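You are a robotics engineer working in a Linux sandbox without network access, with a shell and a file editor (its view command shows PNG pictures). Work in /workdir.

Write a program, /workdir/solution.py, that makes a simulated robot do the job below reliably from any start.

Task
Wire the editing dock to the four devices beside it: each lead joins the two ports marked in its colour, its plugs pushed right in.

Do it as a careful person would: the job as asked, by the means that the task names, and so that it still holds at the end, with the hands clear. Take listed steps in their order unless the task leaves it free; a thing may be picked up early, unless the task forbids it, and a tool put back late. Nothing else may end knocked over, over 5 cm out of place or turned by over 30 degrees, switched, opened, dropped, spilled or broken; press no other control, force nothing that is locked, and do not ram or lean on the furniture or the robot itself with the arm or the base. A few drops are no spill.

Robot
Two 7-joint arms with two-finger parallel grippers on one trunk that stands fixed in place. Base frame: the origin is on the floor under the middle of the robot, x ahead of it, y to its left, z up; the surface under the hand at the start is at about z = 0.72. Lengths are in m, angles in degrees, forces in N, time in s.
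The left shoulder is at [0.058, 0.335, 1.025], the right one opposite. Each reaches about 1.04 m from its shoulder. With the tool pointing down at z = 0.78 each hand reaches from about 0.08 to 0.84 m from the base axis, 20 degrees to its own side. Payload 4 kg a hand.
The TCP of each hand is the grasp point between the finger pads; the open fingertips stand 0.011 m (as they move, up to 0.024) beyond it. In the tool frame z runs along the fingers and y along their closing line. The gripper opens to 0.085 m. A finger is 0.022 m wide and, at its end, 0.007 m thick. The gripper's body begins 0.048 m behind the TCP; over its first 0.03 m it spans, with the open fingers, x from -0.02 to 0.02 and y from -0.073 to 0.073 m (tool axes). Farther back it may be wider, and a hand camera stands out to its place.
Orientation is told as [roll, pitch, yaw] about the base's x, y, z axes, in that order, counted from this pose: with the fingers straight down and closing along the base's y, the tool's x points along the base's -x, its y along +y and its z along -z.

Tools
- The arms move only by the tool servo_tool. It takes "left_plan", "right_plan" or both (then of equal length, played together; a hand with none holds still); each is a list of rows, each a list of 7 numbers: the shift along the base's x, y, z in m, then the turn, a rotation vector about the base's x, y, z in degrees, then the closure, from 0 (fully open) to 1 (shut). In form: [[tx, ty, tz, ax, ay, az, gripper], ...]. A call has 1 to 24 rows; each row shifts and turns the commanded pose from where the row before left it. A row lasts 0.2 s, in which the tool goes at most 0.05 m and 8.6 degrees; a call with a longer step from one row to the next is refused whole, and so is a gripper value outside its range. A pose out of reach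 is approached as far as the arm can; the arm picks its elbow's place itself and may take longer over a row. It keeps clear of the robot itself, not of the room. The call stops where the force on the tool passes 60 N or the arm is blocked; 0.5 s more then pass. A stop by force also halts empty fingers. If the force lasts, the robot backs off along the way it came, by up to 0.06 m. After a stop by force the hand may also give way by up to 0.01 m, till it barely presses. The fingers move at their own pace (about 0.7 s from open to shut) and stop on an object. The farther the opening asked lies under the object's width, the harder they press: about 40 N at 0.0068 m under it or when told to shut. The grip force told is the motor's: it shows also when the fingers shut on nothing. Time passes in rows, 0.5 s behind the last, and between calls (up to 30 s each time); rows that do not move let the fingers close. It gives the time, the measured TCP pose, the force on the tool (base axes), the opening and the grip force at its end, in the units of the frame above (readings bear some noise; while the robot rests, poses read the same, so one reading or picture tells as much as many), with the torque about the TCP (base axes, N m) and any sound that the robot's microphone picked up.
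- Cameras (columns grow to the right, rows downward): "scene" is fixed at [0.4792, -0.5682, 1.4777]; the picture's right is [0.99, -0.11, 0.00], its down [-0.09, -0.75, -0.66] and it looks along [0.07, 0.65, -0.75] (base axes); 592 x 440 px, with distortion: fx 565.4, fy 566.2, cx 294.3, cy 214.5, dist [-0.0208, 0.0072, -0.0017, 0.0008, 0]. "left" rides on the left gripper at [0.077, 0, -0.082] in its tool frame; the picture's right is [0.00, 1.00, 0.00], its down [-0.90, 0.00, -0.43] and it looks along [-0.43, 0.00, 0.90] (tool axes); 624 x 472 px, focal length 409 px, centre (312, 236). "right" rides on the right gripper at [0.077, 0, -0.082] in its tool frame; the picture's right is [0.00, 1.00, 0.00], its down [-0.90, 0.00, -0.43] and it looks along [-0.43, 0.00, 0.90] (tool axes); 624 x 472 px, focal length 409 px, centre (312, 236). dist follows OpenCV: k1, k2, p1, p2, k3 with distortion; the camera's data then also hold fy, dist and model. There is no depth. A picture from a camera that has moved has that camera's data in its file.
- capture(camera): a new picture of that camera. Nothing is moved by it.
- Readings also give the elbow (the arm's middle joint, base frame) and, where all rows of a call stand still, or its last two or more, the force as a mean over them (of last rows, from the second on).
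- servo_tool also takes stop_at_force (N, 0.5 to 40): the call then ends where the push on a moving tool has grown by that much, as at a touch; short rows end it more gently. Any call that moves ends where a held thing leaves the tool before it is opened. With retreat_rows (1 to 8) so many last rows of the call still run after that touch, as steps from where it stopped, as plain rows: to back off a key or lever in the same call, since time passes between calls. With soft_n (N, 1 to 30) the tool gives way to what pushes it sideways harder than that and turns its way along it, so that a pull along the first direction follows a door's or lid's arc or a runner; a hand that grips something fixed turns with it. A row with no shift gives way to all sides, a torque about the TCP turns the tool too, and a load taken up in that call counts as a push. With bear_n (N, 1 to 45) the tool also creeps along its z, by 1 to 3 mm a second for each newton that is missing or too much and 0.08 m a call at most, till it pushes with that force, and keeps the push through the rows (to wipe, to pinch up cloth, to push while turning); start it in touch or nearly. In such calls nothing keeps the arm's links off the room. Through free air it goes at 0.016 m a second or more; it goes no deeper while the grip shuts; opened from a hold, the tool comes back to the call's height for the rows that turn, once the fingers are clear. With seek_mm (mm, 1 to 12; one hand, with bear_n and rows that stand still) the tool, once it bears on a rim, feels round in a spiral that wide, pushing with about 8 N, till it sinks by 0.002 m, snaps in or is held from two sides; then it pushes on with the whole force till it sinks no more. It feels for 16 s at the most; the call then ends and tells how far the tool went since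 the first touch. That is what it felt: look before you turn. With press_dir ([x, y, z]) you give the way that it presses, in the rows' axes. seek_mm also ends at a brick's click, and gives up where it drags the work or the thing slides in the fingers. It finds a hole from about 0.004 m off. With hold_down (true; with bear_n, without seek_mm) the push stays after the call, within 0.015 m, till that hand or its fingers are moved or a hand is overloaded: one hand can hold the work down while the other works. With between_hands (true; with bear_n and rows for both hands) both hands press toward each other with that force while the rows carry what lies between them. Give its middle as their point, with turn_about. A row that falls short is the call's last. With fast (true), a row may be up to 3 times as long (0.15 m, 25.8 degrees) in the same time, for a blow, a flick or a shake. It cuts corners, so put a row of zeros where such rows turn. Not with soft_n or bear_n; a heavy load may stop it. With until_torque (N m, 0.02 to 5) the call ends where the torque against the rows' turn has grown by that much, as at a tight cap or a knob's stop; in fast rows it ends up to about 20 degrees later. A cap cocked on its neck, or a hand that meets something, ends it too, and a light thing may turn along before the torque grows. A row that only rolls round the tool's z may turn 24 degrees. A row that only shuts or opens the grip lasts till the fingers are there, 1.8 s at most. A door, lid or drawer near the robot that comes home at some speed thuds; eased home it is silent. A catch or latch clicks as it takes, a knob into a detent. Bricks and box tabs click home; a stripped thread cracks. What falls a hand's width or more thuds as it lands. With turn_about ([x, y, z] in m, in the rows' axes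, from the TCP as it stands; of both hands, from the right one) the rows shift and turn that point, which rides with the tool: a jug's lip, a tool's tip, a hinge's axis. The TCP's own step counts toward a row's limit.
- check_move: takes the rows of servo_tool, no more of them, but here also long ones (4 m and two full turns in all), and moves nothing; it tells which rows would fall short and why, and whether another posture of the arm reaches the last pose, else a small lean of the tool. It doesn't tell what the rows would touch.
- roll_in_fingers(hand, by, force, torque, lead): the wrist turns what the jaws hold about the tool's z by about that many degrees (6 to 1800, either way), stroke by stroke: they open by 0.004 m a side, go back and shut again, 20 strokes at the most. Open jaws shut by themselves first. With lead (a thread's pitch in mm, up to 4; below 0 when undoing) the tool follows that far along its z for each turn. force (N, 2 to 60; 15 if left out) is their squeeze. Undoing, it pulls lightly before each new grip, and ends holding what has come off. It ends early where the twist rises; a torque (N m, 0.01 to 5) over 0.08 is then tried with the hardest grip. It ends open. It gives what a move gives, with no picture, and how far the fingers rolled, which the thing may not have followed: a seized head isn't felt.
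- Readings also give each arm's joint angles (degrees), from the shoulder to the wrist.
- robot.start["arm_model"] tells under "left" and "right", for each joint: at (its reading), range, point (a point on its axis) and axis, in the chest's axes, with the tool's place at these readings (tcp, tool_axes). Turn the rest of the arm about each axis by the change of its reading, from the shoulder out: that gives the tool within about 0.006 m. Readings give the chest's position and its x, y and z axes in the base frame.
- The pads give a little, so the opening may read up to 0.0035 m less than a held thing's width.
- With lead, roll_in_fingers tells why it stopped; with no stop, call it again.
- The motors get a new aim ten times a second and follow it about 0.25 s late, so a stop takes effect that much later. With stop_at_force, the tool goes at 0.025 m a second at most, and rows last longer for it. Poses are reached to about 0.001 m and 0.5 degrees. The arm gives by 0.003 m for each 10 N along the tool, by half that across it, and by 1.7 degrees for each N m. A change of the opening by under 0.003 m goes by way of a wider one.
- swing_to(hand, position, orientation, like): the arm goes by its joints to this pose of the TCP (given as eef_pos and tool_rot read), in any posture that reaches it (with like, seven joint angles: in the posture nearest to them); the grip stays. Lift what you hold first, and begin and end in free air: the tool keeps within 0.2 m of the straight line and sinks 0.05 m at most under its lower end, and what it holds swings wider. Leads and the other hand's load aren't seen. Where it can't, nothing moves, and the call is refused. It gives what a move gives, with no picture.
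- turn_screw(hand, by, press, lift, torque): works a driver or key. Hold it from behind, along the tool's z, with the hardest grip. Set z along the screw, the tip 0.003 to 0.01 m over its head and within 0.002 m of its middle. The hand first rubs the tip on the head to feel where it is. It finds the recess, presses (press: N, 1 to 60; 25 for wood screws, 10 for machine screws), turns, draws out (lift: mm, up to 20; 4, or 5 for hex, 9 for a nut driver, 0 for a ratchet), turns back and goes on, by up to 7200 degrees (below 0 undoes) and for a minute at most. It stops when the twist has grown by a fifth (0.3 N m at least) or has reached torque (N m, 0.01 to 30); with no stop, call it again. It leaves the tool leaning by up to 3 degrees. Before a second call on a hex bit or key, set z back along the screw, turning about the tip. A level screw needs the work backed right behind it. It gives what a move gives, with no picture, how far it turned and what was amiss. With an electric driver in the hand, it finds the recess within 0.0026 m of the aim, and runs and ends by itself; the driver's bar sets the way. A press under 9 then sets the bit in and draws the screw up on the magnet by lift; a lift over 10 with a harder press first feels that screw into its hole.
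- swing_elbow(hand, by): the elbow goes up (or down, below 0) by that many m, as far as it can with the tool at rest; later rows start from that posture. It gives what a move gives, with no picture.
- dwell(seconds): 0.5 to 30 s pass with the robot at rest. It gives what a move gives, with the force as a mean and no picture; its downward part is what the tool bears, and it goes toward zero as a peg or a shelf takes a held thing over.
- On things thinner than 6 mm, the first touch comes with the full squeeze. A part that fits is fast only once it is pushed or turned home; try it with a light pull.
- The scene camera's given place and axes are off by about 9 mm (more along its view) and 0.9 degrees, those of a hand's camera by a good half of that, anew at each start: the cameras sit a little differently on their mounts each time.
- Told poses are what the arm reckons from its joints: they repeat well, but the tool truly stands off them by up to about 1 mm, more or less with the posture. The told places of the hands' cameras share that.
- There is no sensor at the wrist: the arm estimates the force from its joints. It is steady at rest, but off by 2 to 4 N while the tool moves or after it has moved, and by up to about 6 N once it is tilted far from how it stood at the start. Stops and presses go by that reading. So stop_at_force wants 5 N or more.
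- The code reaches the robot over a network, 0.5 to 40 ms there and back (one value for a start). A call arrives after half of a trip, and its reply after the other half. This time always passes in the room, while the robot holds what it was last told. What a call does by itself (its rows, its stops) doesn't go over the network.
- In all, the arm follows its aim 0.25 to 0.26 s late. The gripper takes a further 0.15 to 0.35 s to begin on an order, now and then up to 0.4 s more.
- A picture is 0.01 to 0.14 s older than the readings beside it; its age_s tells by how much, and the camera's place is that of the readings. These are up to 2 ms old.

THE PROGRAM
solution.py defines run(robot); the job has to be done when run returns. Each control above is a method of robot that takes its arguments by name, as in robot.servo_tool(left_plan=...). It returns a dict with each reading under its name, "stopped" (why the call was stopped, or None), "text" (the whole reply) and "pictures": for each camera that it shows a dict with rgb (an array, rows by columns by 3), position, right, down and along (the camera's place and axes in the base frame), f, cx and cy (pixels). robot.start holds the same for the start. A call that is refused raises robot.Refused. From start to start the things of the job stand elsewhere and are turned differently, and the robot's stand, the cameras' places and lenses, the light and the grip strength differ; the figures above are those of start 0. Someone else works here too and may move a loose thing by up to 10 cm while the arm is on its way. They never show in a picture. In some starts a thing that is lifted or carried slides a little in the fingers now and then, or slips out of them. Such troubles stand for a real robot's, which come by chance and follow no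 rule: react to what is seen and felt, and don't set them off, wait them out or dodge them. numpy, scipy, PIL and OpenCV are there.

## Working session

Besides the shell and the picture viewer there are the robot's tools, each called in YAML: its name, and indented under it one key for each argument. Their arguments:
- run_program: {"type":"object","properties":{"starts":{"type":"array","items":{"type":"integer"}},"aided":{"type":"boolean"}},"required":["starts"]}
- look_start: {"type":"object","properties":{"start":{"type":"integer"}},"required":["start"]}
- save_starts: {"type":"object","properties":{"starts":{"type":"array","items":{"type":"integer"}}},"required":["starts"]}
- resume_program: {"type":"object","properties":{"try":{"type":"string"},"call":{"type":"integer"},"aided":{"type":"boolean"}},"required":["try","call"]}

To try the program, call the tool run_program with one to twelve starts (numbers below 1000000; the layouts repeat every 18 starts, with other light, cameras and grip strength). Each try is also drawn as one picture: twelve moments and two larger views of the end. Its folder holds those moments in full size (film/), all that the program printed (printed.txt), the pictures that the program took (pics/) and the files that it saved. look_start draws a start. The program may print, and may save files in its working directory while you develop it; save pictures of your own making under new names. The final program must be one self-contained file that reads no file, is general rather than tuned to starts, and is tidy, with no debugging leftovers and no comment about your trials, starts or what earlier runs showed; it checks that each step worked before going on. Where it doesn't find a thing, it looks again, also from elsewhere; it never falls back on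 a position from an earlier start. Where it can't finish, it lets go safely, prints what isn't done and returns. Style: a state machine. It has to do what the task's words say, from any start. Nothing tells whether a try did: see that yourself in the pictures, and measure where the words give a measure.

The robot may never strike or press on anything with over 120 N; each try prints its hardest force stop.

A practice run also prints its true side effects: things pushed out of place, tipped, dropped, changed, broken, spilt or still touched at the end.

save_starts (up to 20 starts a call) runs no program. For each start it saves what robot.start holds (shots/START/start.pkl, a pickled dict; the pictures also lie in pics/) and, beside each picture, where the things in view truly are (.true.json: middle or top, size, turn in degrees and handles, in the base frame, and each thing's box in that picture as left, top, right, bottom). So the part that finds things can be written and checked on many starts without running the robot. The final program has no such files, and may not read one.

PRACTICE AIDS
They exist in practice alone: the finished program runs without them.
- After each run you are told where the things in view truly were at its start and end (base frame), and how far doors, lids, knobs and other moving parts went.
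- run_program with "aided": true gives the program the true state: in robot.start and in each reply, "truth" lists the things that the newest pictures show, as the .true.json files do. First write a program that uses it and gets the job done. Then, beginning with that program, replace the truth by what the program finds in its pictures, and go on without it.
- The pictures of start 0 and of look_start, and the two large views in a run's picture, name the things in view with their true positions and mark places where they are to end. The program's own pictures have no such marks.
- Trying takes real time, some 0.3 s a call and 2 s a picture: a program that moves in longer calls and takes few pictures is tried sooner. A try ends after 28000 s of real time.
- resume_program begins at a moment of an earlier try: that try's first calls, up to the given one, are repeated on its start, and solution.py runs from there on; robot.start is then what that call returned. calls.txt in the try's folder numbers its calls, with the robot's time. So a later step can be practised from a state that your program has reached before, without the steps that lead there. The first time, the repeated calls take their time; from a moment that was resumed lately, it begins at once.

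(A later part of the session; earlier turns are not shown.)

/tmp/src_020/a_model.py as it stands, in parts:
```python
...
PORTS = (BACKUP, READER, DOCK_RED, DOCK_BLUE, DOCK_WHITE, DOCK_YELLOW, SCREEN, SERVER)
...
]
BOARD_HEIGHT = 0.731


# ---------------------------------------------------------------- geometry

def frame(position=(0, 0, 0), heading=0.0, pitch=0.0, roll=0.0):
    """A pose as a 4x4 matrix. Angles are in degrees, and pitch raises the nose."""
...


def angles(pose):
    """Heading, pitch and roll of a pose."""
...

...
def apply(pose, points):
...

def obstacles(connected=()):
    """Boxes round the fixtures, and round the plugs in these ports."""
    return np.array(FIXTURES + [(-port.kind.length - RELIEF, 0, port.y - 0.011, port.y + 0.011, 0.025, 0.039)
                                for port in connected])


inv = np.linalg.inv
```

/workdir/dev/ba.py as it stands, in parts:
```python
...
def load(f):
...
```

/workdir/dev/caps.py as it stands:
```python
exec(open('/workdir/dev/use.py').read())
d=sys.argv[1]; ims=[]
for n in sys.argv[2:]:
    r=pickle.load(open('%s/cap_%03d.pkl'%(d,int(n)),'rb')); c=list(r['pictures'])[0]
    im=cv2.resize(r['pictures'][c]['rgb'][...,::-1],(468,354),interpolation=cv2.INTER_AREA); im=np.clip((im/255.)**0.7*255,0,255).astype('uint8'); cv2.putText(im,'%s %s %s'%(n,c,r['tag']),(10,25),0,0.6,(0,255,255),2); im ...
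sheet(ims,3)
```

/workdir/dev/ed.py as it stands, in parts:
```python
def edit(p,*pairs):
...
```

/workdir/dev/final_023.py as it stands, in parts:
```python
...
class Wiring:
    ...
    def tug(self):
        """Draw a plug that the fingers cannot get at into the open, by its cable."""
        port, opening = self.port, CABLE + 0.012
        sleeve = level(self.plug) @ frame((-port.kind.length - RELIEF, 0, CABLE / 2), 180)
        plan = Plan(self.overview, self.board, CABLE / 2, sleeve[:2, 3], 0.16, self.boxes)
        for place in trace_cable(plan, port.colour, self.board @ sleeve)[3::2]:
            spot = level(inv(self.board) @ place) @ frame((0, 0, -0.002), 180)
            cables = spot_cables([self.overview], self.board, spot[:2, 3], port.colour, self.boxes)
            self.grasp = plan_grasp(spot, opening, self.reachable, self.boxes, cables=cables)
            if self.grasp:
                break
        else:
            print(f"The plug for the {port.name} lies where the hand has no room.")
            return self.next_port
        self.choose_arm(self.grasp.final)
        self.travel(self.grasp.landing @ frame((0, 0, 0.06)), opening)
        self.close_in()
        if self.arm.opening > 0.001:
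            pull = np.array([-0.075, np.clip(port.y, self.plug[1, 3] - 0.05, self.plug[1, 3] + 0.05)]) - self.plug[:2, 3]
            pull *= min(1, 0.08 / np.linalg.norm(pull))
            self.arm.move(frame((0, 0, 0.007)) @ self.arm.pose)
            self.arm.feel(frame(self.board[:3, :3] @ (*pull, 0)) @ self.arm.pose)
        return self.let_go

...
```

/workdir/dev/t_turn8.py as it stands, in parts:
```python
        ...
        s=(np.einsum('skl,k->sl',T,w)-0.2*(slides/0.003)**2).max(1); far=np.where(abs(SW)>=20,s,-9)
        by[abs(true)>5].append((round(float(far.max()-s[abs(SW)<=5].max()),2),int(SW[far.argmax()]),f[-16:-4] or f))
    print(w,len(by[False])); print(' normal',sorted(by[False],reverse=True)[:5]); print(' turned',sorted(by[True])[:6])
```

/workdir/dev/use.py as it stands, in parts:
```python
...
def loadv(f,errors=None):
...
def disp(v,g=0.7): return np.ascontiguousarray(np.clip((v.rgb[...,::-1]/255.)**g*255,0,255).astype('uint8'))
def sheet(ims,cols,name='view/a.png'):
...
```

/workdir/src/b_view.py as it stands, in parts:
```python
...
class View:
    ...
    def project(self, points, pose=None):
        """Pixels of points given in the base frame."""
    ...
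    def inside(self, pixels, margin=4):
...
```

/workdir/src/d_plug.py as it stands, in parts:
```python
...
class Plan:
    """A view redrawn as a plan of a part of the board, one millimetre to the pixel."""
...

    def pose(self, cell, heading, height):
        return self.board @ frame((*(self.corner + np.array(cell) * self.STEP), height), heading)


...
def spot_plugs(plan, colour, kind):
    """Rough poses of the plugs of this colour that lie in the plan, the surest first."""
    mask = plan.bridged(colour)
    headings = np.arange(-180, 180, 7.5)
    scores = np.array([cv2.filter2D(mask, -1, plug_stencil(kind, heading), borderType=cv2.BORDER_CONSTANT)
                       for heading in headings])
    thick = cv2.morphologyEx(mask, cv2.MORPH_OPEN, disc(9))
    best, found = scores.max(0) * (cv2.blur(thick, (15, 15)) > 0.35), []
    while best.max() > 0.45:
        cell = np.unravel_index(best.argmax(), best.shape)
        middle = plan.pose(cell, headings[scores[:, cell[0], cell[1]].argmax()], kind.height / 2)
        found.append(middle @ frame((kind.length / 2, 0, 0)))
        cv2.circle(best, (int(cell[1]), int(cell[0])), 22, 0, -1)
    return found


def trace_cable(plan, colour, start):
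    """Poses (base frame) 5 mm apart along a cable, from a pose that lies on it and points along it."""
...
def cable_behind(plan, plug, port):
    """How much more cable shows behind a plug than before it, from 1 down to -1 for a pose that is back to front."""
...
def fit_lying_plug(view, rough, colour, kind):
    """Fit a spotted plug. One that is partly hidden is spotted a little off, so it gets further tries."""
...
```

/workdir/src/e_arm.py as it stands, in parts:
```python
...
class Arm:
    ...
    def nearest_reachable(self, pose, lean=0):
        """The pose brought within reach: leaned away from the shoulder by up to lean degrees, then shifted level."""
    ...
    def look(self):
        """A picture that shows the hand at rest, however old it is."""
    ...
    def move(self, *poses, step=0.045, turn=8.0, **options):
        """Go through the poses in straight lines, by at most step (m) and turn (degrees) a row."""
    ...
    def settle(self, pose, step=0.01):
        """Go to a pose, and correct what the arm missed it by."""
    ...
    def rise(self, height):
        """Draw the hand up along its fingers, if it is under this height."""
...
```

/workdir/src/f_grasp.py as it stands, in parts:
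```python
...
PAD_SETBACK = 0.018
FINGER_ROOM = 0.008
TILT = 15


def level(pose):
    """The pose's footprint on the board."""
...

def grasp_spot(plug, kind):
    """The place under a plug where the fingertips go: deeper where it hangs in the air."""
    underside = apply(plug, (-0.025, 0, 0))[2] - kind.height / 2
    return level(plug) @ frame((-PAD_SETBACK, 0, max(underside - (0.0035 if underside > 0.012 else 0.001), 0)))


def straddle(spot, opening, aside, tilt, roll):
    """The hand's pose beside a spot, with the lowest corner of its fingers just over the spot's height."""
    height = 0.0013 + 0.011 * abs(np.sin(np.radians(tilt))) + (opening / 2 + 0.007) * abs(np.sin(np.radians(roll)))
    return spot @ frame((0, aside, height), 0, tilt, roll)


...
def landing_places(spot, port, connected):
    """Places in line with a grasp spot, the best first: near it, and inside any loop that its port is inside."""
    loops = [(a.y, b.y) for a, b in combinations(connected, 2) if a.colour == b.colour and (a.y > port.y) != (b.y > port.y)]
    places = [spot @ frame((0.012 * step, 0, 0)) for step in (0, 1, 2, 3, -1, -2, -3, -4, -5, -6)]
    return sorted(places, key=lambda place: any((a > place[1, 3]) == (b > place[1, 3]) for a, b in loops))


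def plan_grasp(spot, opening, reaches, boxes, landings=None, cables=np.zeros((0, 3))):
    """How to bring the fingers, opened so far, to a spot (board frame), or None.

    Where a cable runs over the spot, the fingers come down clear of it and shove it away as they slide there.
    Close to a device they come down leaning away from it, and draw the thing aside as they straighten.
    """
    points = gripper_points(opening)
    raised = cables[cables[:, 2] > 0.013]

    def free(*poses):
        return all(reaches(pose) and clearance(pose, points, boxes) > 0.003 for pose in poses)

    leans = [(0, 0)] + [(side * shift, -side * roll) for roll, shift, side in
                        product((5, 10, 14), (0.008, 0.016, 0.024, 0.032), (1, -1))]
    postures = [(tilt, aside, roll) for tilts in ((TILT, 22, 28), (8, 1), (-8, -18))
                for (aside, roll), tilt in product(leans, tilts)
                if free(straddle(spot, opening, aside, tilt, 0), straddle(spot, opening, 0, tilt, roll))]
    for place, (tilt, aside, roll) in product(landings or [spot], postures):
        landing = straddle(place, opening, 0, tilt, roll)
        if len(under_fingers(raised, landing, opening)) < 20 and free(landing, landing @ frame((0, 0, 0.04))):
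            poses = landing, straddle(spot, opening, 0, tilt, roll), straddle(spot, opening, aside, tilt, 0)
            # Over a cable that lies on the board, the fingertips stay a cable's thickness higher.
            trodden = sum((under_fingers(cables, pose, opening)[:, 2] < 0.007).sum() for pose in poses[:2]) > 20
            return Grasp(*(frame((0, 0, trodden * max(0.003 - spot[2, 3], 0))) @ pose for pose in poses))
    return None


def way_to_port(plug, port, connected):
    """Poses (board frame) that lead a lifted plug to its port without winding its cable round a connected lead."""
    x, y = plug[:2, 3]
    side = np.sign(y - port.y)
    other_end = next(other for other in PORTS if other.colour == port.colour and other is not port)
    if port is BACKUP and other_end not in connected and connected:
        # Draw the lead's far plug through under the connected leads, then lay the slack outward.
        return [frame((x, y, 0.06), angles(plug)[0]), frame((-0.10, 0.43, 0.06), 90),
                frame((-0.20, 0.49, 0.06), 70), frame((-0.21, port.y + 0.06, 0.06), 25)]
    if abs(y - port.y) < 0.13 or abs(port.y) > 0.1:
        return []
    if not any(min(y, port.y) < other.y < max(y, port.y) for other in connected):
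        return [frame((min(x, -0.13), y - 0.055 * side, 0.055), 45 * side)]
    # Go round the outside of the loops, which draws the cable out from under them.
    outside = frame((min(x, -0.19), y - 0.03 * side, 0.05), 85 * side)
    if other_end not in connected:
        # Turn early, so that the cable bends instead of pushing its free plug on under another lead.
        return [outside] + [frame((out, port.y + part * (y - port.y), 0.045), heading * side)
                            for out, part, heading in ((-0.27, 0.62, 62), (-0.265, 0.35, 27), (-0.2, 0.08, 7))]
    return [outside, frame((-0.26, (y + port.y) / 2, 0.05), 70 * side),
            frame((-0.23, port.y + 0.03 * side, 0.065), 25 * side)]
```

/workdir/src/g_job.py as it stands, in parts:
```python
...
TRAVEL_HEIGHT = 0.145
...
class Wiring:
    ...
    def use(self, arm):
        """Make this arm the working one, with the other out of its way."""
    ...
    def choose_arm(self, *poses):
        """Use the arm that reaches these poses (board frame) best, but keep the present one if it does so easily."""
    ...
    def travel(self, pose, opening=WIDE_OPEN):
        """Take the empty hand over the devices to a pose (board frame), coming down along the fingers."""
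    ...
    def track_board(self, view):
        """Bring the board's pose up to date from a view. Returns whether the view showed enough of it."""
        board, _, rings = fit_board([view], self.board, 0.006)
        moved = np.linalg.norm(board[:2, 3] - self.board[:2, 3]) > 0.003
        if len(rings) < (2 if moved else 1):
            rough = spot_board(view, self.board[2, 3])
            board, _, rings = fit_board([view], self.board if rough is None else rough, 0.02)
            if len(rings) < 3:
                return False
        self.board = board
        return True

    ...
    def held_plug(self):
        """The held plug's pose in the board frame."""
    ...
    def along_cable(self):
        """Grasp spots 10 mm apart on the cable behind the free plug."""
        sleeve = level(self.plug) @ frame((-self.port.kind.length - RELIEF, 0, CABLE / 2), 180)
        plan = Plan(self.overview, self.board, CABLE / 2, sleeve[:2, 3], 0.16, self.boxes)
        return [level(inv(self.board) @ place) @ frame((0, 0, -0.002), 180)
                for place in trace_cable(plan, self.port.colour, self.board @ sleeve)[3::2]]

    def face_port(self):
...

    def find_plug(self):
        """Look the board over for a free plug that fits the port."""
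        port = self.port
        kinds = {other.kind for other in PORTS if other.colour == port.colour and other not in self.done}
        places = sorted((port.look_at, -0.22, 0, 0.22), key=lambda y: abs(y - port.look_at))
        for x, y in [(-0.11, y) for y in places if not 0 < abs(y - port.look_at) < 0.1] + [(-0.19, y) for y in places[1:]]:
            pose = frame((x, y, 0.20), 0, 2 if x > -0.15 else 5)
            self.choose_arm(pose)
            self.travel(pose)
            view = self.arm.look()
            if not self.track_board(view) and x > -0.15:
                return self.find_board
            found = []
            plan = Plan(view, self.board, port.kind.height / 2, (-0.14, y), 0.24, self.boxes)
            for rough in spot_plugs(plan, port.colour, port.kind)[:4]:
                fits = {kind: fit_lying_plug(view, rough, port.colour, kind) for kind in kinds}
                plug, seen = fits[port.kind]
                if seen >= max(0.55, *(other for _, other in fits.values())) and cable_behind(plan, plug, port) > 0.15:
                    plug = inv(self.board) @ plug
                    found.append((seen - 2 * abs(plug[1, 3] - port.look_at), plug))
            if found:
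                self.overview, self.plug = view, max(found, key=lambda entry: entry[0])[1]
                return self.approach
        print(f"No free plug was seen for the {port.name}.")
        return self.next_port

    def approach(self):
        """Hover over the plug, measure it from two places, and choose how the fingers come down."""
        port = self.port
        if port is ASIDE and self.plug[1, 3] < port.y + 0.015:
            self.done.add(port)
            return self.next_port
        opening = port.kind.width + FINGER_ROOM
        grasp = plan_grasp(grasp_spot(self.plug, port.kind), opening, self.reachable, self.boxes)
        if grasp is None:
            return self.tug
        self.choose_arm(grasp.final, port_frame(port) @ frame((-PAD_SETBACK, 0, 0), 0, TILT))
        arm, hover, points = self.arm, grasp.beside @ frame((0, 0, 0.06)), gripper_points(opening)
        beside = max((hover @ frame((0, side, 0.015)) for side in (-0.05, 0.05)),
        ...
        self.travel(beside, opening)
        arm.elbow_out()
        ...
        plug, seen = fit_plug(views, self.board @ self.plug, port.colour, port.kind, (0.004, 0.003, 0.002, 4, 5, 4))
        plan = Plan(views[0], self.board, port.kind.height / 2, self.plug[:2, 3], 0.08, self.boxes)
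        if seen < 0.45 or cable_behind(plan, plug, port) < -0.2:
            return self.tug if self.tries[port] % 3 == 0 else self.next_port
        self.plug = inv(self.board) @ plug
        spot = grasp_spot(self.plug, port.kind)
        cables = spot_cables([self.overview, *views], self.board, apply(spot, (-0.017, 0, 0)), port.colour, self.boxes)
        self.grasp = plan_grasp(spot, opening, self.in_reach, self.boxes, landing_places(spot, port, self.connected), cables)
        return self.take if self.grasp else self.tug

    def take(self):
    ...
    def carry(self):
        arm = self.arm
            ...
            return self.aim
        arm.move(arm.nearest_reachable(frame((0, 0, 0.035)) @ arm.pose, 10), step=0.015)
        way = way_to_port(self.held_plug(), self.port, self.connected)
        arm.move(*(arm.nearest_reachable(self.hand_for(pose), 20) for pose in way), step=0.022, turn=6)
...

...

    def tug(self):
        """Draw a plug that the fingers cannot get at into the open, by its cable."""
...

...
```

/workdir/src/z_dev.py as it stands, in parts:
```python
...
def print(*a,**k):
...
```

View /workdir/view/a.png

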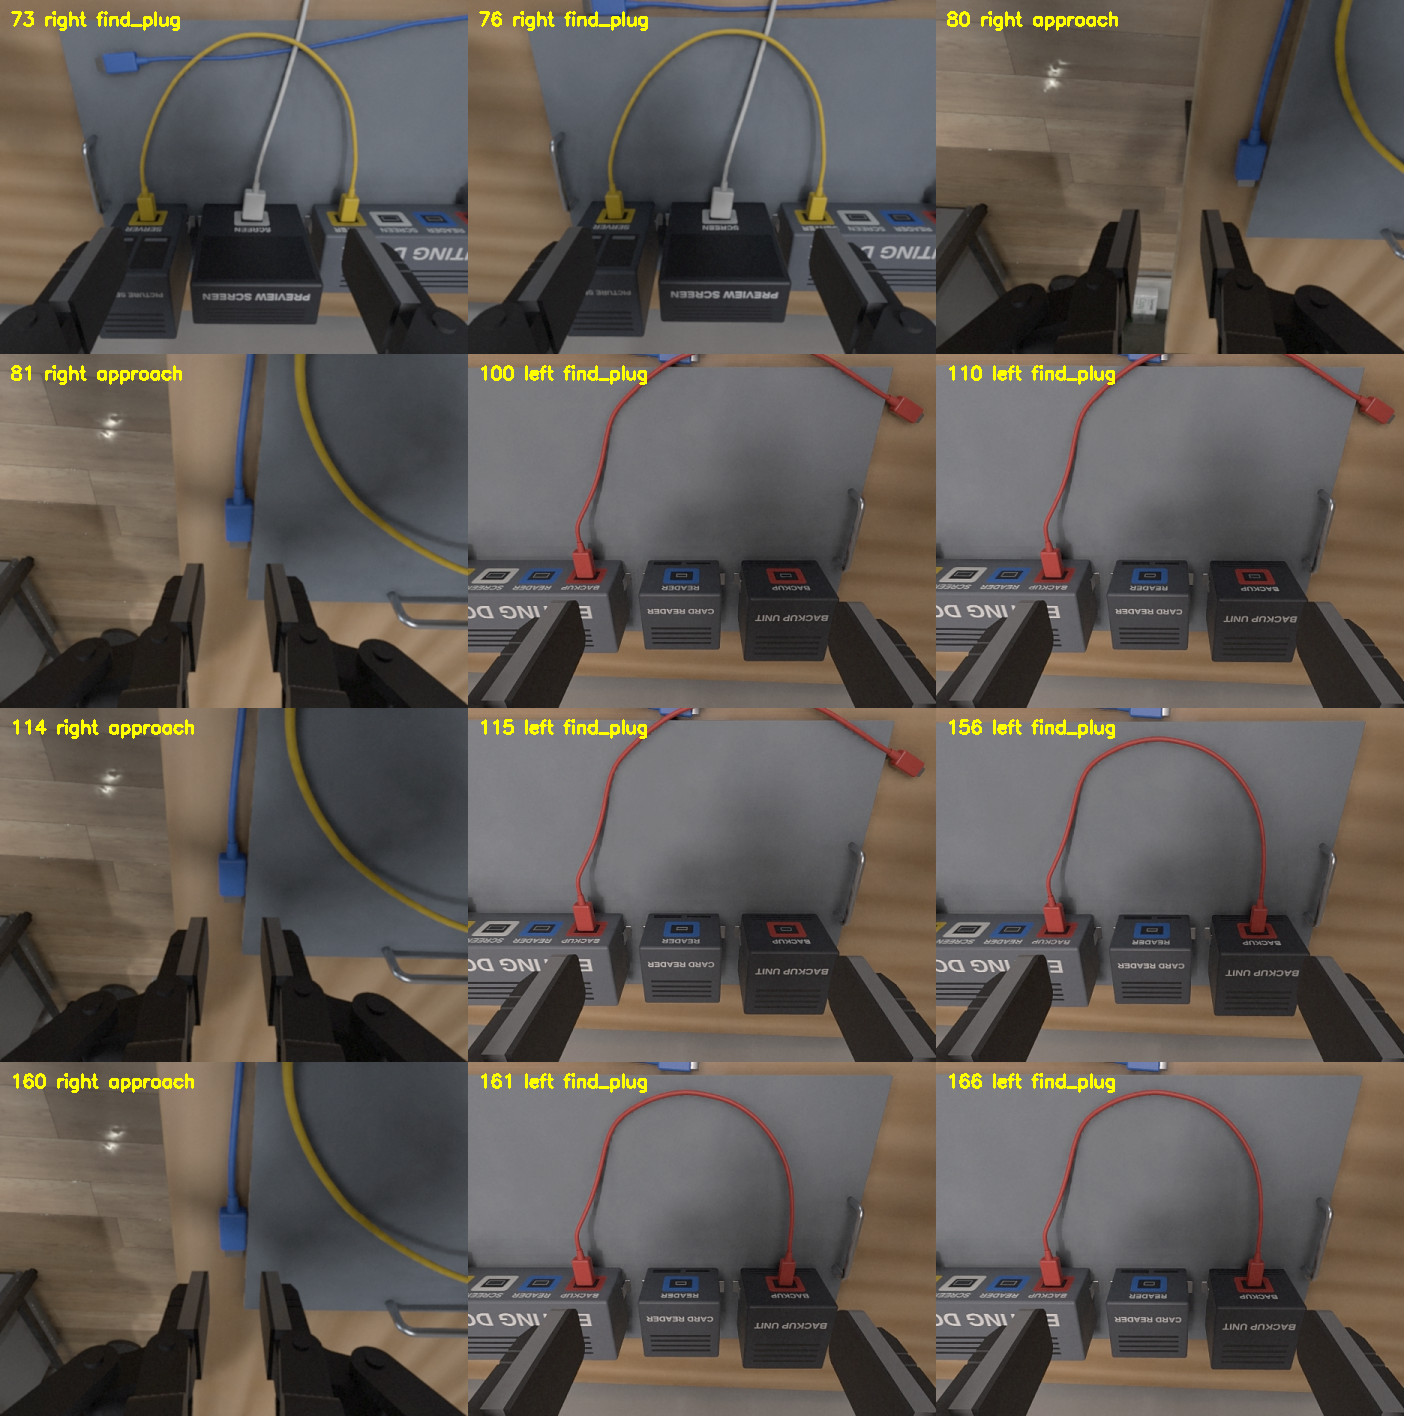

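```bash
cd /workdir; grep -n -A32 "===== dock (red) try 1" runs/052_start8013/log.txt | grep -v "fit red USB-. 1" | cut -c1-250; python dev/caps.py runs/052_start8013 66 67 68 69 70 71; for r in 034_start5010 040_start5011 041_*; do echo == $r; tail -25 $(ls -d runs/$r | head -1)/solution.py | sed -n '/job.run()/,$p' | cut -c1-200; done; ls dev
```

```text
342:===== dock (red) try 1
343-find_plug left t=459 c=311 
344-   pic 66 left
345-   board 5 rings [ 0.8  0.3 -0. ] [ 0. -0.  0.]
350-approach left t=463 c=314 
351-   pic 67 left
352-   pic 68 left
353-   fit red USB-A 2 seen 0.83 at [-95.1 -36.4   2.5] [-87.2  -4.4   0.9] moved [ 1.   0.4 -1.9] [ 0.3 -3.3  0.8] 
354-take left t=470 c=320 slide 24 aside -0 tilt 1 roll -0 [-84 -74  24]
355-carry left t=480 c=327 w 0.0172 held [17.9 -0.   0.3] [ 0.  -5.7  0.4] dev [24.5 -0.1  2.3] [0.  0.3 0.2]
356-   call 329 left F [-0.2  1.4  1.6] w 0.0172  ['heard: pop']
357-aim left t=486 c=329  [-70 -66 -80]
358-   pic 69 left
359-   board 0 rings [0. 0. 0.] [ 0. -0.  0.]
360-   board 0 rings [0. 0. 0.] [ 0. -0.  0.]
361-   pic 70 left
362-   board 3 rings [-0.3  0.1 -0. ] [ 0. -0.  0.]
363-   pic 71 left
365-insert left t=494 c=338 w 0.0172 held [18.   0.8  2.1] [-0.2 -1.1  0.2] [-68 -72 -68]
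366-   call 343 left F [-0.8  2.9  2.4] w 0.0168 stopped in row 3 (left hand): it sank and bears again, or is held from two sides; the commanded pose is now the measured one ['the left tool went since the first touch: [0.007, 0.0002, 0.0007]', 'heard
367-rock_home left t=501 c=343 
368-   call 344 left F [-18.    5.4   3.8] w 0.0168  []
369-release left t=504 c=344 plug at [ 0.9  0.1 -0.9] [-0.3 -0.1  1. ] stretch 0.678
370-   call 346 left F [-5.3  2.7 -0.4] w 0.0248  []
371-   pic 72 left
372-   board 5 rings [0.2 0.1 0. ] [-0.1 -0.   0. ]
== 034_start5010
    job.run()

# ---- experiment: plugs that are held at a wrong tilt without the program knowing
_turned={}
_take=Wiring.take
_TURNS=[45,25,35,50,30,40,-20,30,45]
def _take2(self):
    k=STEPS.index(self.port); lie=False
    if self.port is not ASIDE and k not in _turned and self.port.colour!='white':
        turn=_TURNS[(k+int(abs(self.board[1,3])*1000))%9]
        opening=self.port.kind.width+FINGER_ROOM; spot=grasp_spot(self.plug,self.port.kind)
        pose=straddle(spot,opening,0,15-turn,0)
        if not (self.grasp.landing-self.grasp.final).any() and self.in_reach(pose) and clearance(pose,gripper_points(opening),self.boxes)>0.003:
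            _turned[k]=turn; self.grasp=Grasp(pose,pose,pose); print('INJECT',turn); lie=True
            self.arm.move(self.arm.nearest_reachable(self.board@pose@frame((0,0,0.06))))
    nxt=_take(self)
    if lie and self.held is not None:
        self.arm.move(frame((0,0,0.04))@self.arm.pose)
        self.held=frame((0.0175,0,self.port.kind.height/2-0.0095),0,-15)
    return nxt
_take2.__name__='take'
Wiring.take=_take2
== 040_start5011
    job.run()
_STOP=5

# ---- experiment: plugs that are left standing on edge
_edged=set()
_aim=Wiring.aim
def _aim2(self):
    port=self.port
    if port in (DOCK_WHITE,SERVER,BACKUP) and port not in _edged:
        _edged.add(port); self.face_port()
        for roll in ((65,) if port is SERVER else (-65,) if port is BACKUP else (65,-65)):
            pose=frame((-0.13,port.y,0.028),0,0,roll)@inv(self.held)
            if self.in_reach(pose):
                print('INJECT edge',roll); self.arm.move(self.hand_for(frame((-0.13,port.y,0.04))),self.board@pose,step=0.02,turn=5)
                self.held=None; self.arm.grip(self.arm.opening+0.02); self.arm.move(self.arm.pose@frame((0,0,0.04)))
                self.arm.move(self.board@frame((-0.15,port.y,0.15),0,10),step=0.02,turn=5); return self.let_go
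    return _aim(self)
_aim2.__name__='aim'
Wiring.aim=_aim2
== 041_*
    job.run()
import base64; _RESUME=pickle.loads(base64.b64decode('gASVnQoAAAAAAAB9lCiMBXN0YXRllIwJbmV4dF9wb3J0lIwFYm9hcmSUjBZudW1weS5fY29yZS5tdWx0aWFycmF5lIwMX3JlY29uc3RydWN0lJOUjAVudW1weZSMB25kYXJyYXmUk5RLAIWUQw
_STOP=4
aims.py
ba.py
bias.py
bias1.py
brief.sh
build.sh
c0_left.pkl
c0_right.pkl
cal0_left.pkl
cal0_right.pkl
caps.py
depth.py
depth2.py
ed.py
exp_blue.py
exp_edge.py
exp_lie.py
exp_turn.py
exp_turn_white.py
expb.sh
final_023.py
final_042.py
final_052.py
kin.py
lib0.py
lib1.py
odd.sh
pics.py
pushtest.sh
sheet.py
show.py
t1.py
t10.py
t11.py
t12.py
t2.py
t3.py
t4.py
t5.py
t6.py
t7.py
t8.py
t9.py
t_ring.py
t_turn.py
t_turn2.py
t_turn3.py
t_turn4.py
t_turn5.py
t_turn6.py
t_turn7.py
t_turn8.py
trace_cable.txt
use.py
```

View /workdir/view/a.png

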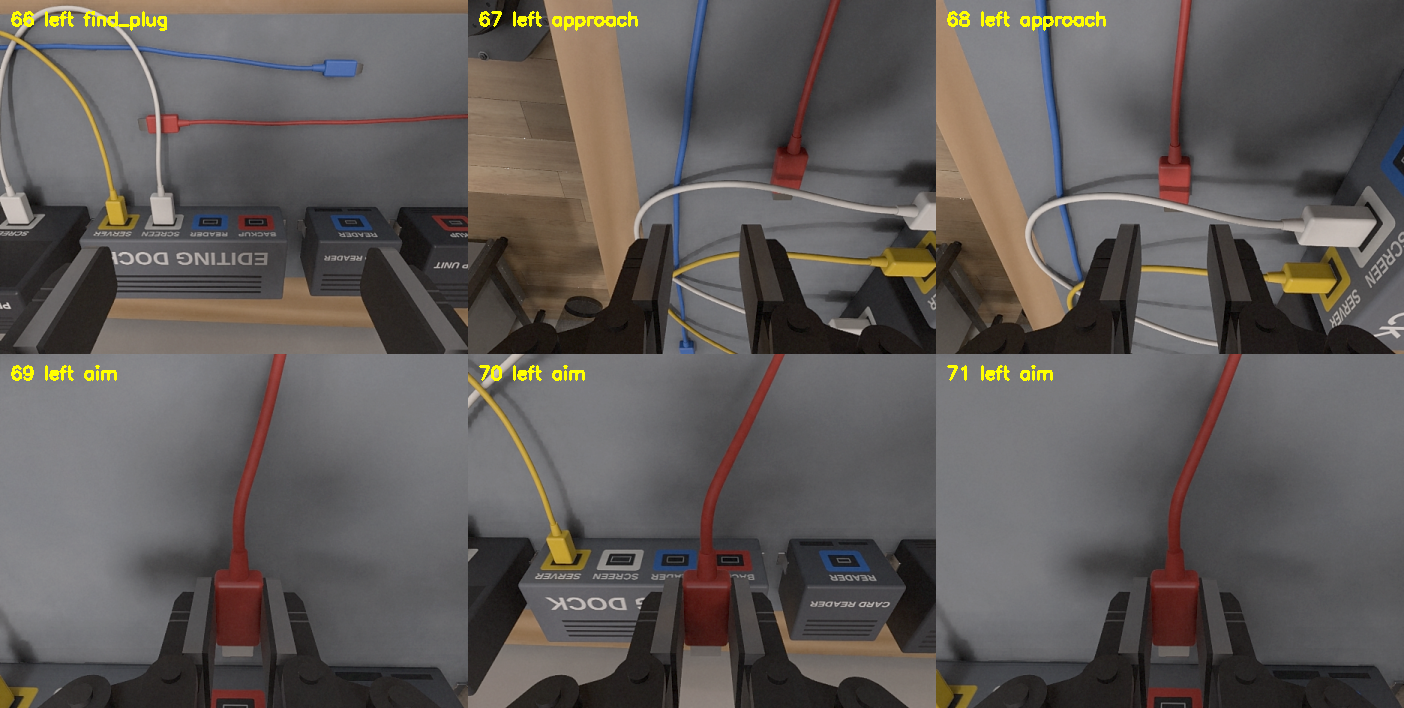

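```bash
cd /workdir; cat > dev/t_edge.py <<'E'
exec(open('/workdir/dev/use.py').read())
ims=[]
for n in (81,45,47,79):
    v=loadv('runs/052_start8013/cap_%03d.pkl'%n,'x'); B=v.extra['board']; im=disp(v)
    def line(a,b,c):
        p=v.project(apply(B,np.linspace(a,b,120)))
        for q in p[v.inside(p)]: cv2.circle(im,tuple(np.round(q*16).astype(int)),10,c,-1,cv2.LINE_AA,4)
    line((-0.189,-0.35,0),(-0.189,0.35,0),(0,255,0)); line((-0.189,0.35,0),(0.11,0.35,0),(0,255,0)); line((-0.189,-0.35,0),(0.11,-0.35,0),(0,255,0))
    line((-0.24,-0.6,-0.011),(-0.24,0.6,-0.011),(0,255,255)); line((-0.24,0.5,-0.011),(0.1,0.5,-0.011),(0,255,255)); line((-0.24,-0.5,-0.011),(0.1,-0.5,-0.011),(0,255,255))
    ims.append(im)
sheet(ims,2)
E
python dev/t_edge.py; ls runs/052_start8013/state_3[67]*
```

```text
runs/052_start8013/state_366.pkl
runs/052_start8013/state_370.pkl
```

View /workdir/view/a.png

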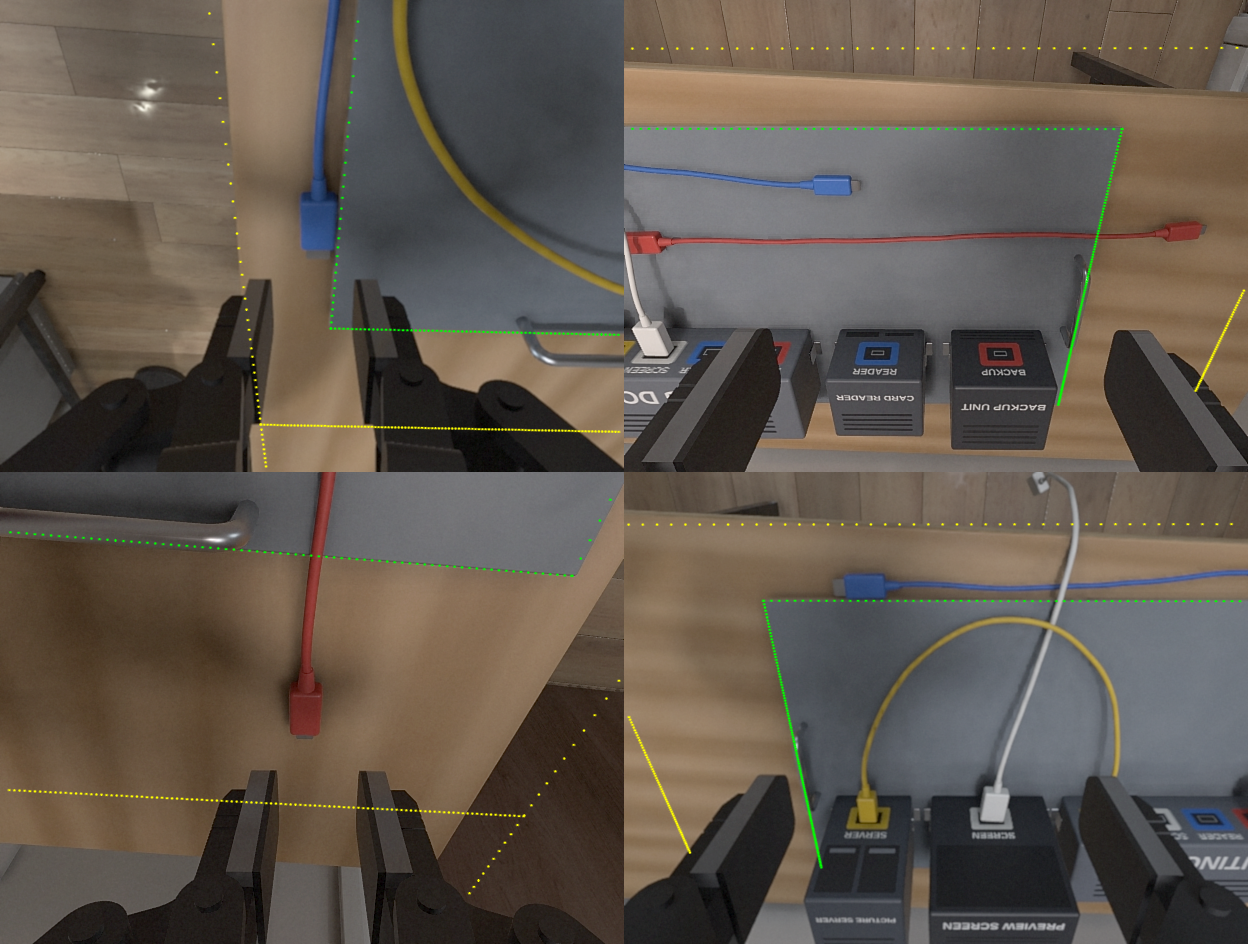

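```bash
cd /workdir; python - <<'E'
exec(open('dev/ed.py').read())
edit('src/a_model.py',
('''BOARD_HEIGHT = 0.731
''','''BOARD_HEIGHT = 0.731
# The board's front edge and side edges, and the level of the table round it.
FRONT, SIDE, TABLE = -0.19, 0.35, -0.011
'''),
('''def obstacles(connected=()):''','''def off_board(pose):
    """How far a pose (board frame) lies outside the board's outline, or below 0 inside it."""
    return max(FRONT - pose[0, 3], abs(pose[1, 3]) - SIDE)


def obstacles(connected=()):'''))
edit('src/d_plug.py',
('        self.board = board\n        count','        self.board, self.height = board, height\n        count'),
('''    def pose(self, cell, heading, height):
        return self.board @ frame((*(self.corner + np.array(cell) * self.STEP), height), heading)''',
'''    def pose(self, cell, heading):
        return self.board @ frame((*(self.corner + np.array(cell) * self.STEP), self.height), heading)'''),
('.argmax()], kind.height / 2)','.argmax()])'))
edit('src/f_grasp.py',
('''TILT = 15
''','''TILT = 15
SLAB = (FRONT + 0.002, 0.11, 0.002 - SIDE, SIDE - 0.002, TABLE, 0)
'''),
(('def grasp_spot','def straddle'),'''def grasp_spot(plug, kind):
    """The place under a plug where the fingertips go: on the board, on the table, or deeper where it is in the air."""
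    spot = level(plug) @ frame((-PAD_SETBACK, 0, 0))
    underside = apply(plug, (-0.025, 0, 0))[2] - kind.height / 2
    floor = TABLE if underside < -0.003 and off_board(spot) > 0 else 0
    spot[2, 3] = max(underside - (0.0035 if underside > 0.012 else 0.001), floor)
    return spot


'''),
('''    raised = cables[cables[:, 2] > 0.013]
''','''    raised = cables[cables[:, 2] > 0.013]
    if spot[2, 3] < -0.003:
        boxes = np.vstack([boxes, SLAB])
'''),
('''    """Places in line with a grasp spot, the best first: near it, and inside any loop that its port is inside."""
    loops = [(a.y, b.y) for a, b in combinations(connected, 2) if a.colour == b.colour and (a.y > port.y) != (b.y > port.y)]
    places = [spot @ frame((0.012 * step, 0, 0)) for step in (0, 1, 2, 3, -1, -2, -3, -4, -5, -6)]
    return sorted(places, key=lambda place: any((a > place[1, 3]) == (b > place[1, 3]) for a, b in loops))
''','''    """Places in line with a grasp spot, the best first: near it, and inside the same loops as its port."""
    loops = [(a.y, b.y) for a, b in combinations(connected, 2) if a.colour == b.colour]

    def inside(y):
        return np.array([(a > y) != (b > y) for a, b in loops])

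    places = [spot @ frame((0.012 * step, 0, 0)) for step in (0, 1, 2, 3, -1, -2, -3, -4, -5, -6)]
    return sorted(places, key=lambda place: (inside(place[1, 3]) != inside(port.y)).sum())
'''),
('''    if abs(y - port.y) < 0.13 or abs(port.y) > 0.1:
        return []
''','''    if abs(y - port.y) < 0.13 or abs(port.y) > 0.1:
        # From beside the board, go round the handle.
        return [frame((min(x, -0.15), y, 0.06), angles(plug)[0])] if abs(y) > SIDE else []
'''))
edit('src/g_job.py',
('''        return [level(inv(self.board) @ place) @ frame((0, 0, -0.002), 180)
                for place in trace_cable(plan, self.port.colour, self.board @ sleeve)[3::2]]
''','''        spots = [level(inv(self.board) @ place) @ frame((0, 0, -0.002), 180)
                 for place in trace_cable(plan, self.port.colour, self.board @ sleeve)[3::2]]
        return [spot for spot in spots if off_board(spot) < 0]

    def free_plug(self, view, y, floor):
        """The pose (board frame) of the likeliest plug for the port that lies on this level near y, or None."""
        port, found = self.port, []
        kinds = {other.kind for other in PORTS if other.colour == port.colour and other not in self.done}
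        plan = Plan(view, self.board, floor + port.kind.height / 2, (-0.14, y), 0.24, self.boxes)
        for rough in spot_plugs(plan, port.colour, port.kind)[:4]:
            outside = off_board(inv(self.board) @ rough @ frame((-port.kind.length / 2, 0, 0)))
            if outside < 0 if floor == TABLE else outside > 0.003:
                continue
            fits = {kind: fit_lying_plug(view, rough, port.colour, kind) for kind in kinds}
            plug, seen = fits[port.kind]
            if seen >= max(0.55, *(other for _, other in fits.values())) and cable_behind(plan, plug, port) > 0.15:
                plug = inv(self.board) @ plug
                found.append((seen - 2 * abs(plug[1, 3] - port.look_at), plug))
        return max(found, key=lambda entry: entry[0])[1] if found else None
'''),
(('    def find_plug(self):','    def approach(self):'),'''    def find_plug(self):
        """Look the board over, and then the table round it, for a free plug that fits the port."""
        port = self.port
        places = sorted((port.look_at, -0.22, 0, 0.22), key=lambda y: abs(y - port.look_at))
        near = [(-0.11, y) for y in places if not 0 < abs(y - port.look_at) < 0.1]
        far = [(-0.19, y) for y in sorted((-0.33, -0.11, 0.11, 0.33), key=lambda y: abs(y - port.look_at))]
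        for x, y in near + far:
            pose = frame((x, y, 0.20), 0, 2 if (x, y) in near else 5)
            self.choose_arm(pose)
            self.travel(pose)
            self.overview = self.arm.look()
            if not self.track_board(self.overview) and (x, y) in near:
                return self.find_board
            for floor in (0, TABLE):
                self.plug = self.free_plug(self.overview, y, floor)
                if self.plug is not None:
                    return self.approach
        print(f"No free plug was seen for the {port.name}.")
        return self.next_port

'''),
('''        grasp = plan_grasp(grasp_spot(self.plug, port.kind), opening, self.reachable, self.boxes)
        if grasp is None:
''','''        spot = grasp_spot(self.plug, port.kind)
        spot[2, 3] = max(spot[2, 3], 0)
        grasp = plan_grasp(spot, opening, self.reachable, self.boxes)
        if grasp is None:
'''),
('''        plan = Plan(views[0], self.board, port.kind.height / 2, self.plug[:2, 3], 0.08, self.boxes)
''','''        height = min((inv(self.board) @ plug)[2, 3], port.kind.height / 2)
        plan = Plan(views[0], self.board, height, self.plug[:2, 3], 0.08, self.boxes)
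'''),
('''        return self.take if self.grasp else self.tug
''','''        if self.grasp:
            return self.take
        return self.drag if spot[2, 3] < -0.003 and self.tries[port] % 3 else self.tug
'''),
('''        arm.move(arm.nearest_reachable(frame((0, 0, 0.035)) @ arm.pose, 10), step=0.015)
''','''        lift = 0.035 - min(self.held_plug()[2, 3], 0)
        arm.move(arm.nearest_reachable(frame((0, 0, lift)) @ arm.pose, 10), step=0.015)
'''),
('''    def tug(self):''','''    def drag(self):
        """Draw a plug that lies against the board's edge a little away from it, with the fingertips on its top."""
        kind = self.port.kind
        middle = self.plug @ frame((-kind.length / 2, 0, kind.height / 2))
        before_board = FRONT - middle[0, 3] > abs(middle[1, 3]) - SIDE
        outward = np.array((-1, 0, 0) if before_board else (0, np.sign(middle[1, 3]), 0))
        on_top = straddle(level(middle) @ frame((0, 0, middle[2, 3])), 0, 0, 8, 0)
        press = frame(max(0.011 - off_board(middle), 0) * outward) @ on_top
        self.travel(press @ frame((0, 0, 0.03)), 0)
        self.arm.settle(self.board @ press)
        press[2, 3] -= 0.0035
        away = frame(max(kind.width / 2 + 0.017 - off_board(middle), 0.008) * outward) @ press
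        self.arm.move(self.board @ press, self.board @ away, step=0.002)
        self.arm.rise(BOARD_HEIGHT + TRAVEL_HEIGHT)
        return self.next_port

    def tug(self):'''))
E
python - <<'E'
import pickle
st=pickle.load(open('/workdir/runs/052_start8013/state_370.pkl','rb')); print(st['tries'],st['done'],st['state'],st['port'])
E
bash dev/build.sh runs/052_start8013/state_370.pkl 7
```

```text
[1, 1, 1, 1, 1, 5, 1, 1, 0] [4, 3, 6, 1, 0, 2] next_port 7
```

resume_program:
  try: "052_start8013"
  call: 370

```text
start 8013: the program ran to its end; ended at 1474 s after 606 calls; force stops 0; side effects: none; picture: runs/053_start8013/film.png
truly, at the start (base frame, m): red lead middle [0.634, 0.065, 0.733]; red plug middle [0.644, -0.155, 0.736], turned -177.0 degrees; red plug middle [0.624, 0.283, 0.735], turned 3.0 degrees; blue lead middle [0.562, 0.062, 0.733]; blue plug middle [0.572, -0.158, 0.736], turned -177.0 degrees; blue plug middle [0.552, 0.28, 0.735], turned 3.0 degrees; white lead middle [0.672, 0.006, 0.734]; white plug middle [0.663, 0.224, 0.736], turned 3.0 degrees; white plug middle [0.682, -0.212, 0.736], turned -177.0 degrees; yellow lead middle [0.601, 0.003, 0.734]; yellow plug middle [0.59, 0.225, 0.737], turned 3.0 degrees; yellow plug middle [0.611, -0.219, 0.737], turned -177.0 degrees; dock board middle [0.677, 0.036, 0.788], turned -87.0 degrees
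truly, at the end (base frame, m): red lead middle [0.589, 0.21, 0.744]; red plug middle [0.699, 0.108, 0.763], turned -87.0 degrees; blue lead middle [0.507, 0.054, 0.731]; white lead middle [0.541, -0.043, 0.707]; white plug middle [0.478, 0.011, 0.552], turned -9.0 degrees; white plug middle [0.708, -0.133, 0.763], turned -93.0 degrees; yellow lead middle [0.604, -0.141, 0.747]; yellow plug middle [0.708, -0.033, 0.763], turned -87.0 degrees; yellow plug middle [0.717, -0.245, 0.763], turned -87.0 degrees
The plug for the dock (blue) lies where the hand has no room.
The fingers missed the plug for the card reader.
The fingers missed the plug for the card reader.
The fingers missed the plug for the card reader.
The fingers missed the plug for the card reader.
The fingers missed the plug for the card reader.
The fingers missed the plug for the dock (blue).
The fingers missed the plug for the dock (blue).
The fingers missed the plug for the card reader.
The plug has come loose from the dock (white).
No free plug was seen for the dock (white).
No free plug was seen for the dock (white).
No free plug was seen for the dock (white).
No free plug was seen for the dock (white).
No free plug was seen for the dock (white).
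No free plug was seen for the dock (white).
No free plug was seen for the dock (white).
Not done: no plug in the card reader, dock (blue), dock (white).
```

```bash
cd /workdir; grep -v -E "fit .* 1 seen|board . rings" runs/053_start8013/log.txt | cut -c1-200 | head -120
```

```text
next_port right t=539 c=370 
===== dock (blue) try 2
find_plug right t=539 c=370 
   pic 1 right
   pic 2 right
   pic 3 left
   pic 4 left
approach left t=560 c=383 
   pic 5 right
   pic 6 right
   fit blue USB-A 2 seen 1.00 at [-199.  -289.    -6.4] [-88.4  -1.8  -0.4] moved [0.  0.4 0.1] [-0.1 -0.6 -0.9] 
drag right t=572 c=390 
next_port right t=582 c=397 
===== dock (blue) try 3
find_plug right t=582 c=397 
   pic 7 right
   pic 8 right
   pic 9 left
   pic 10 left
approach left t=603 c=410 
   pic 11 right
   pic 12 right
   fit blue USB-A 2 seen 1.00 at [-210.6 -288.9   -6.5] [-90.3  -1.4  -0.4] moved [-0.1  0.6  0.1] [ 0.  -0.1 -0.9] 
tug right t=615 c=417 
sweep right t=615 c=417 
>> The plug for the dock (blue) lies where the hand has no room.
next_port right t=615 c=417 
===== dock (blue) try 4
find_plug right t=615 c=417 
   pic 13 right
   pic 14 right
   pic 15 left
   pic 16 left
approach left t=638 c=431 
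   pic 17 right
   pic 18 right
   fit blue USB-A 2 seen 1.00 at [-211.1 -288.7   -6.5] [-90.4  -1.   -0.1] moved [0.3 0.4 0.1] [ 0.   0.2 -0.7] 
take right t=650 c=438 slide 23 aside -8 tilt -18 roll 14 [ -46  -68 -150]
carry right t=661 c=444 w 0.0172 held [17.1 -0.   4.8] [-0.  16.8  0.1] dev [22.4  0.7 10.8] [ 0.1  0.2 -0.3]
aim right t=666 c=446  [-72 -89 -68]
   pic 19 right
   pic 20 right
   pic 21 right
set_down right t=674 c=455 
let_go right t=675 c=456 w 0.0168 at [-137.7    1.7    7.3] [ -0.1 -16.8  -0.3]
   call 458 right F [-0.7  0.   0.5] w 0.0287  ['right hand out of reach, approached as far as the arm can: row 3 (row 3: joint 4 at its end (1 is at the shoulder); short by 0.029 m and 0.0 degrees)']
next_port right t=678 c=458 
===== dock (blue) try 5
find_plug right t=678 c=458 
   call 459 right F [-0.4 -0.7  0.3] w 0.0287  ['right hand out of reach, approached as far as the arm can: row 1 (row 1: joint 4 at its end (1 is at the shoulder); short by 0.02 m and 0.0 degrees)']
   pic 22 right
   pic 23 right
   pic 24 left
   pic 25 left
   pic 26 right
   pic 27 right
approach right t=714 c=479 
   pic 28 right
   pic 29 right
   fit blue USB-A 2 seen 0.40 at [-118.9    8.     9.3] [-7.6  3.   1.3] moved [-0.9 -1.8  4.3] [-0.6  2.8  1.8] 
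next_port right t=721 c=485 
===== card reader try 1
find_plug right t=721 c=485 
   pic 30 left
   pic 31 left
approach left t=733 c=493 
   pic 32 left
   pic 33 left
   fit blue USB-C 2 seen 0.75 at [-117.3   11.6    9. ] [-6.7  1.7  2.2] moved [2.3 0.2 4.5] [-0.5  1.7  1.5] 
take left t=739 c=499 slide 0 aside -0 tilt 15 roll 0 [-73 -71 -84]
   call 501 left F [-3.1  2.1  3.6] w 0.0224  []
>> The fingers missed the plug for the card reader.
let_go left t=745 c=503 w 0.0100 at [-135.2   14.5    7.5] [-7.1 15.   0.4]
next_port left t=748 c=505 
===== card reader try 2
find_plug left t=748 c=505 
   pic 34 left
   pic 35 left
approach left t=755 c=511 
   pic 36 left
   pic 37 left
   fit blue USB-C 2 seen 0.65 at [-116.9   11.3    8.6] [-7.3  1.7  2.2] moved [ 2.6 -0.2  4.1] [-0.8  1.8  1.6] 
take left t=761 c=517 slide 0 aside 0 tilt 15 roll 0 [-72 -70 -83]
>> The fingers missed the plug for the card reader.
let_go left t=767 c=521 w 0.0100 at [-134.6   13.9    5.9] [-7.3 14.9 -0. ]
next_port left t=770 c=523 
===== card reader try 3
find_plug left t=770 c=523 
   pic 38 left
   pic 39 left
approach left t=777 c=529 
   pic 40 left
   pic 41 left
   fit blue USB-C 2 seen 0.66 at [-116.6   11.4    8.4] [-7.1  0.9  3.8] moved [3.1 0.1 3.9] [-0.8  0.9  3.2] 
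take left t=783 c=535 slide 0 aside 0 tilt 15 roll 0 [-71 -70 -84]
>> The fingers missed the plug for the card reader.
let_go left t=789 c=539 w 0.0100 at [-134.2   14.7    7.4] [-7.1 15.1 -0.2]
next_port left t=792 c=541 
===== card reader try 4
find_plug left t=792 c=541 
   pic 42 left
   pic 43 left
approach left t=800 c=547 
   pic 44 left
   pic 45 left
   fit blue USB-C 2 seen 0.65 at [-117.1   12.     8.9] [-7.1  2.1  4.1] moved [ 2.4 -0.1  4.4] [-0.9  2.1  3.4] 
take left t=806 c=553 slide -0 aside 0 tilt 15 roll 0 [-70 -69 -83]
>> The fingers missed the plug for the card reader.
let_go left t=814 c=558 w 0.0100 at [-134.8   14.6    7. ] [-7.4 15.   0.1]
next_port left t=817 c=560 
===== card reader try 5
find_plug left t=817 c=560 
   pic 46 left
   pic 47 left
approach left t=825 c=566 
   pic 48 left
   pic 49 left
   fit blue USB-C 2 seen 0.65 at [-118.2   11.8    9. ] [-7.3  3.6  2.5] moved [ 2.5 -0.1  4.5] [-0.9  3.7  1.8] 
take left t=831 c=572 slide 0 aside 0 tilt 15 roll -0 [-69 -68 -83]
>> The fingers missed the plug for the card reader.
```

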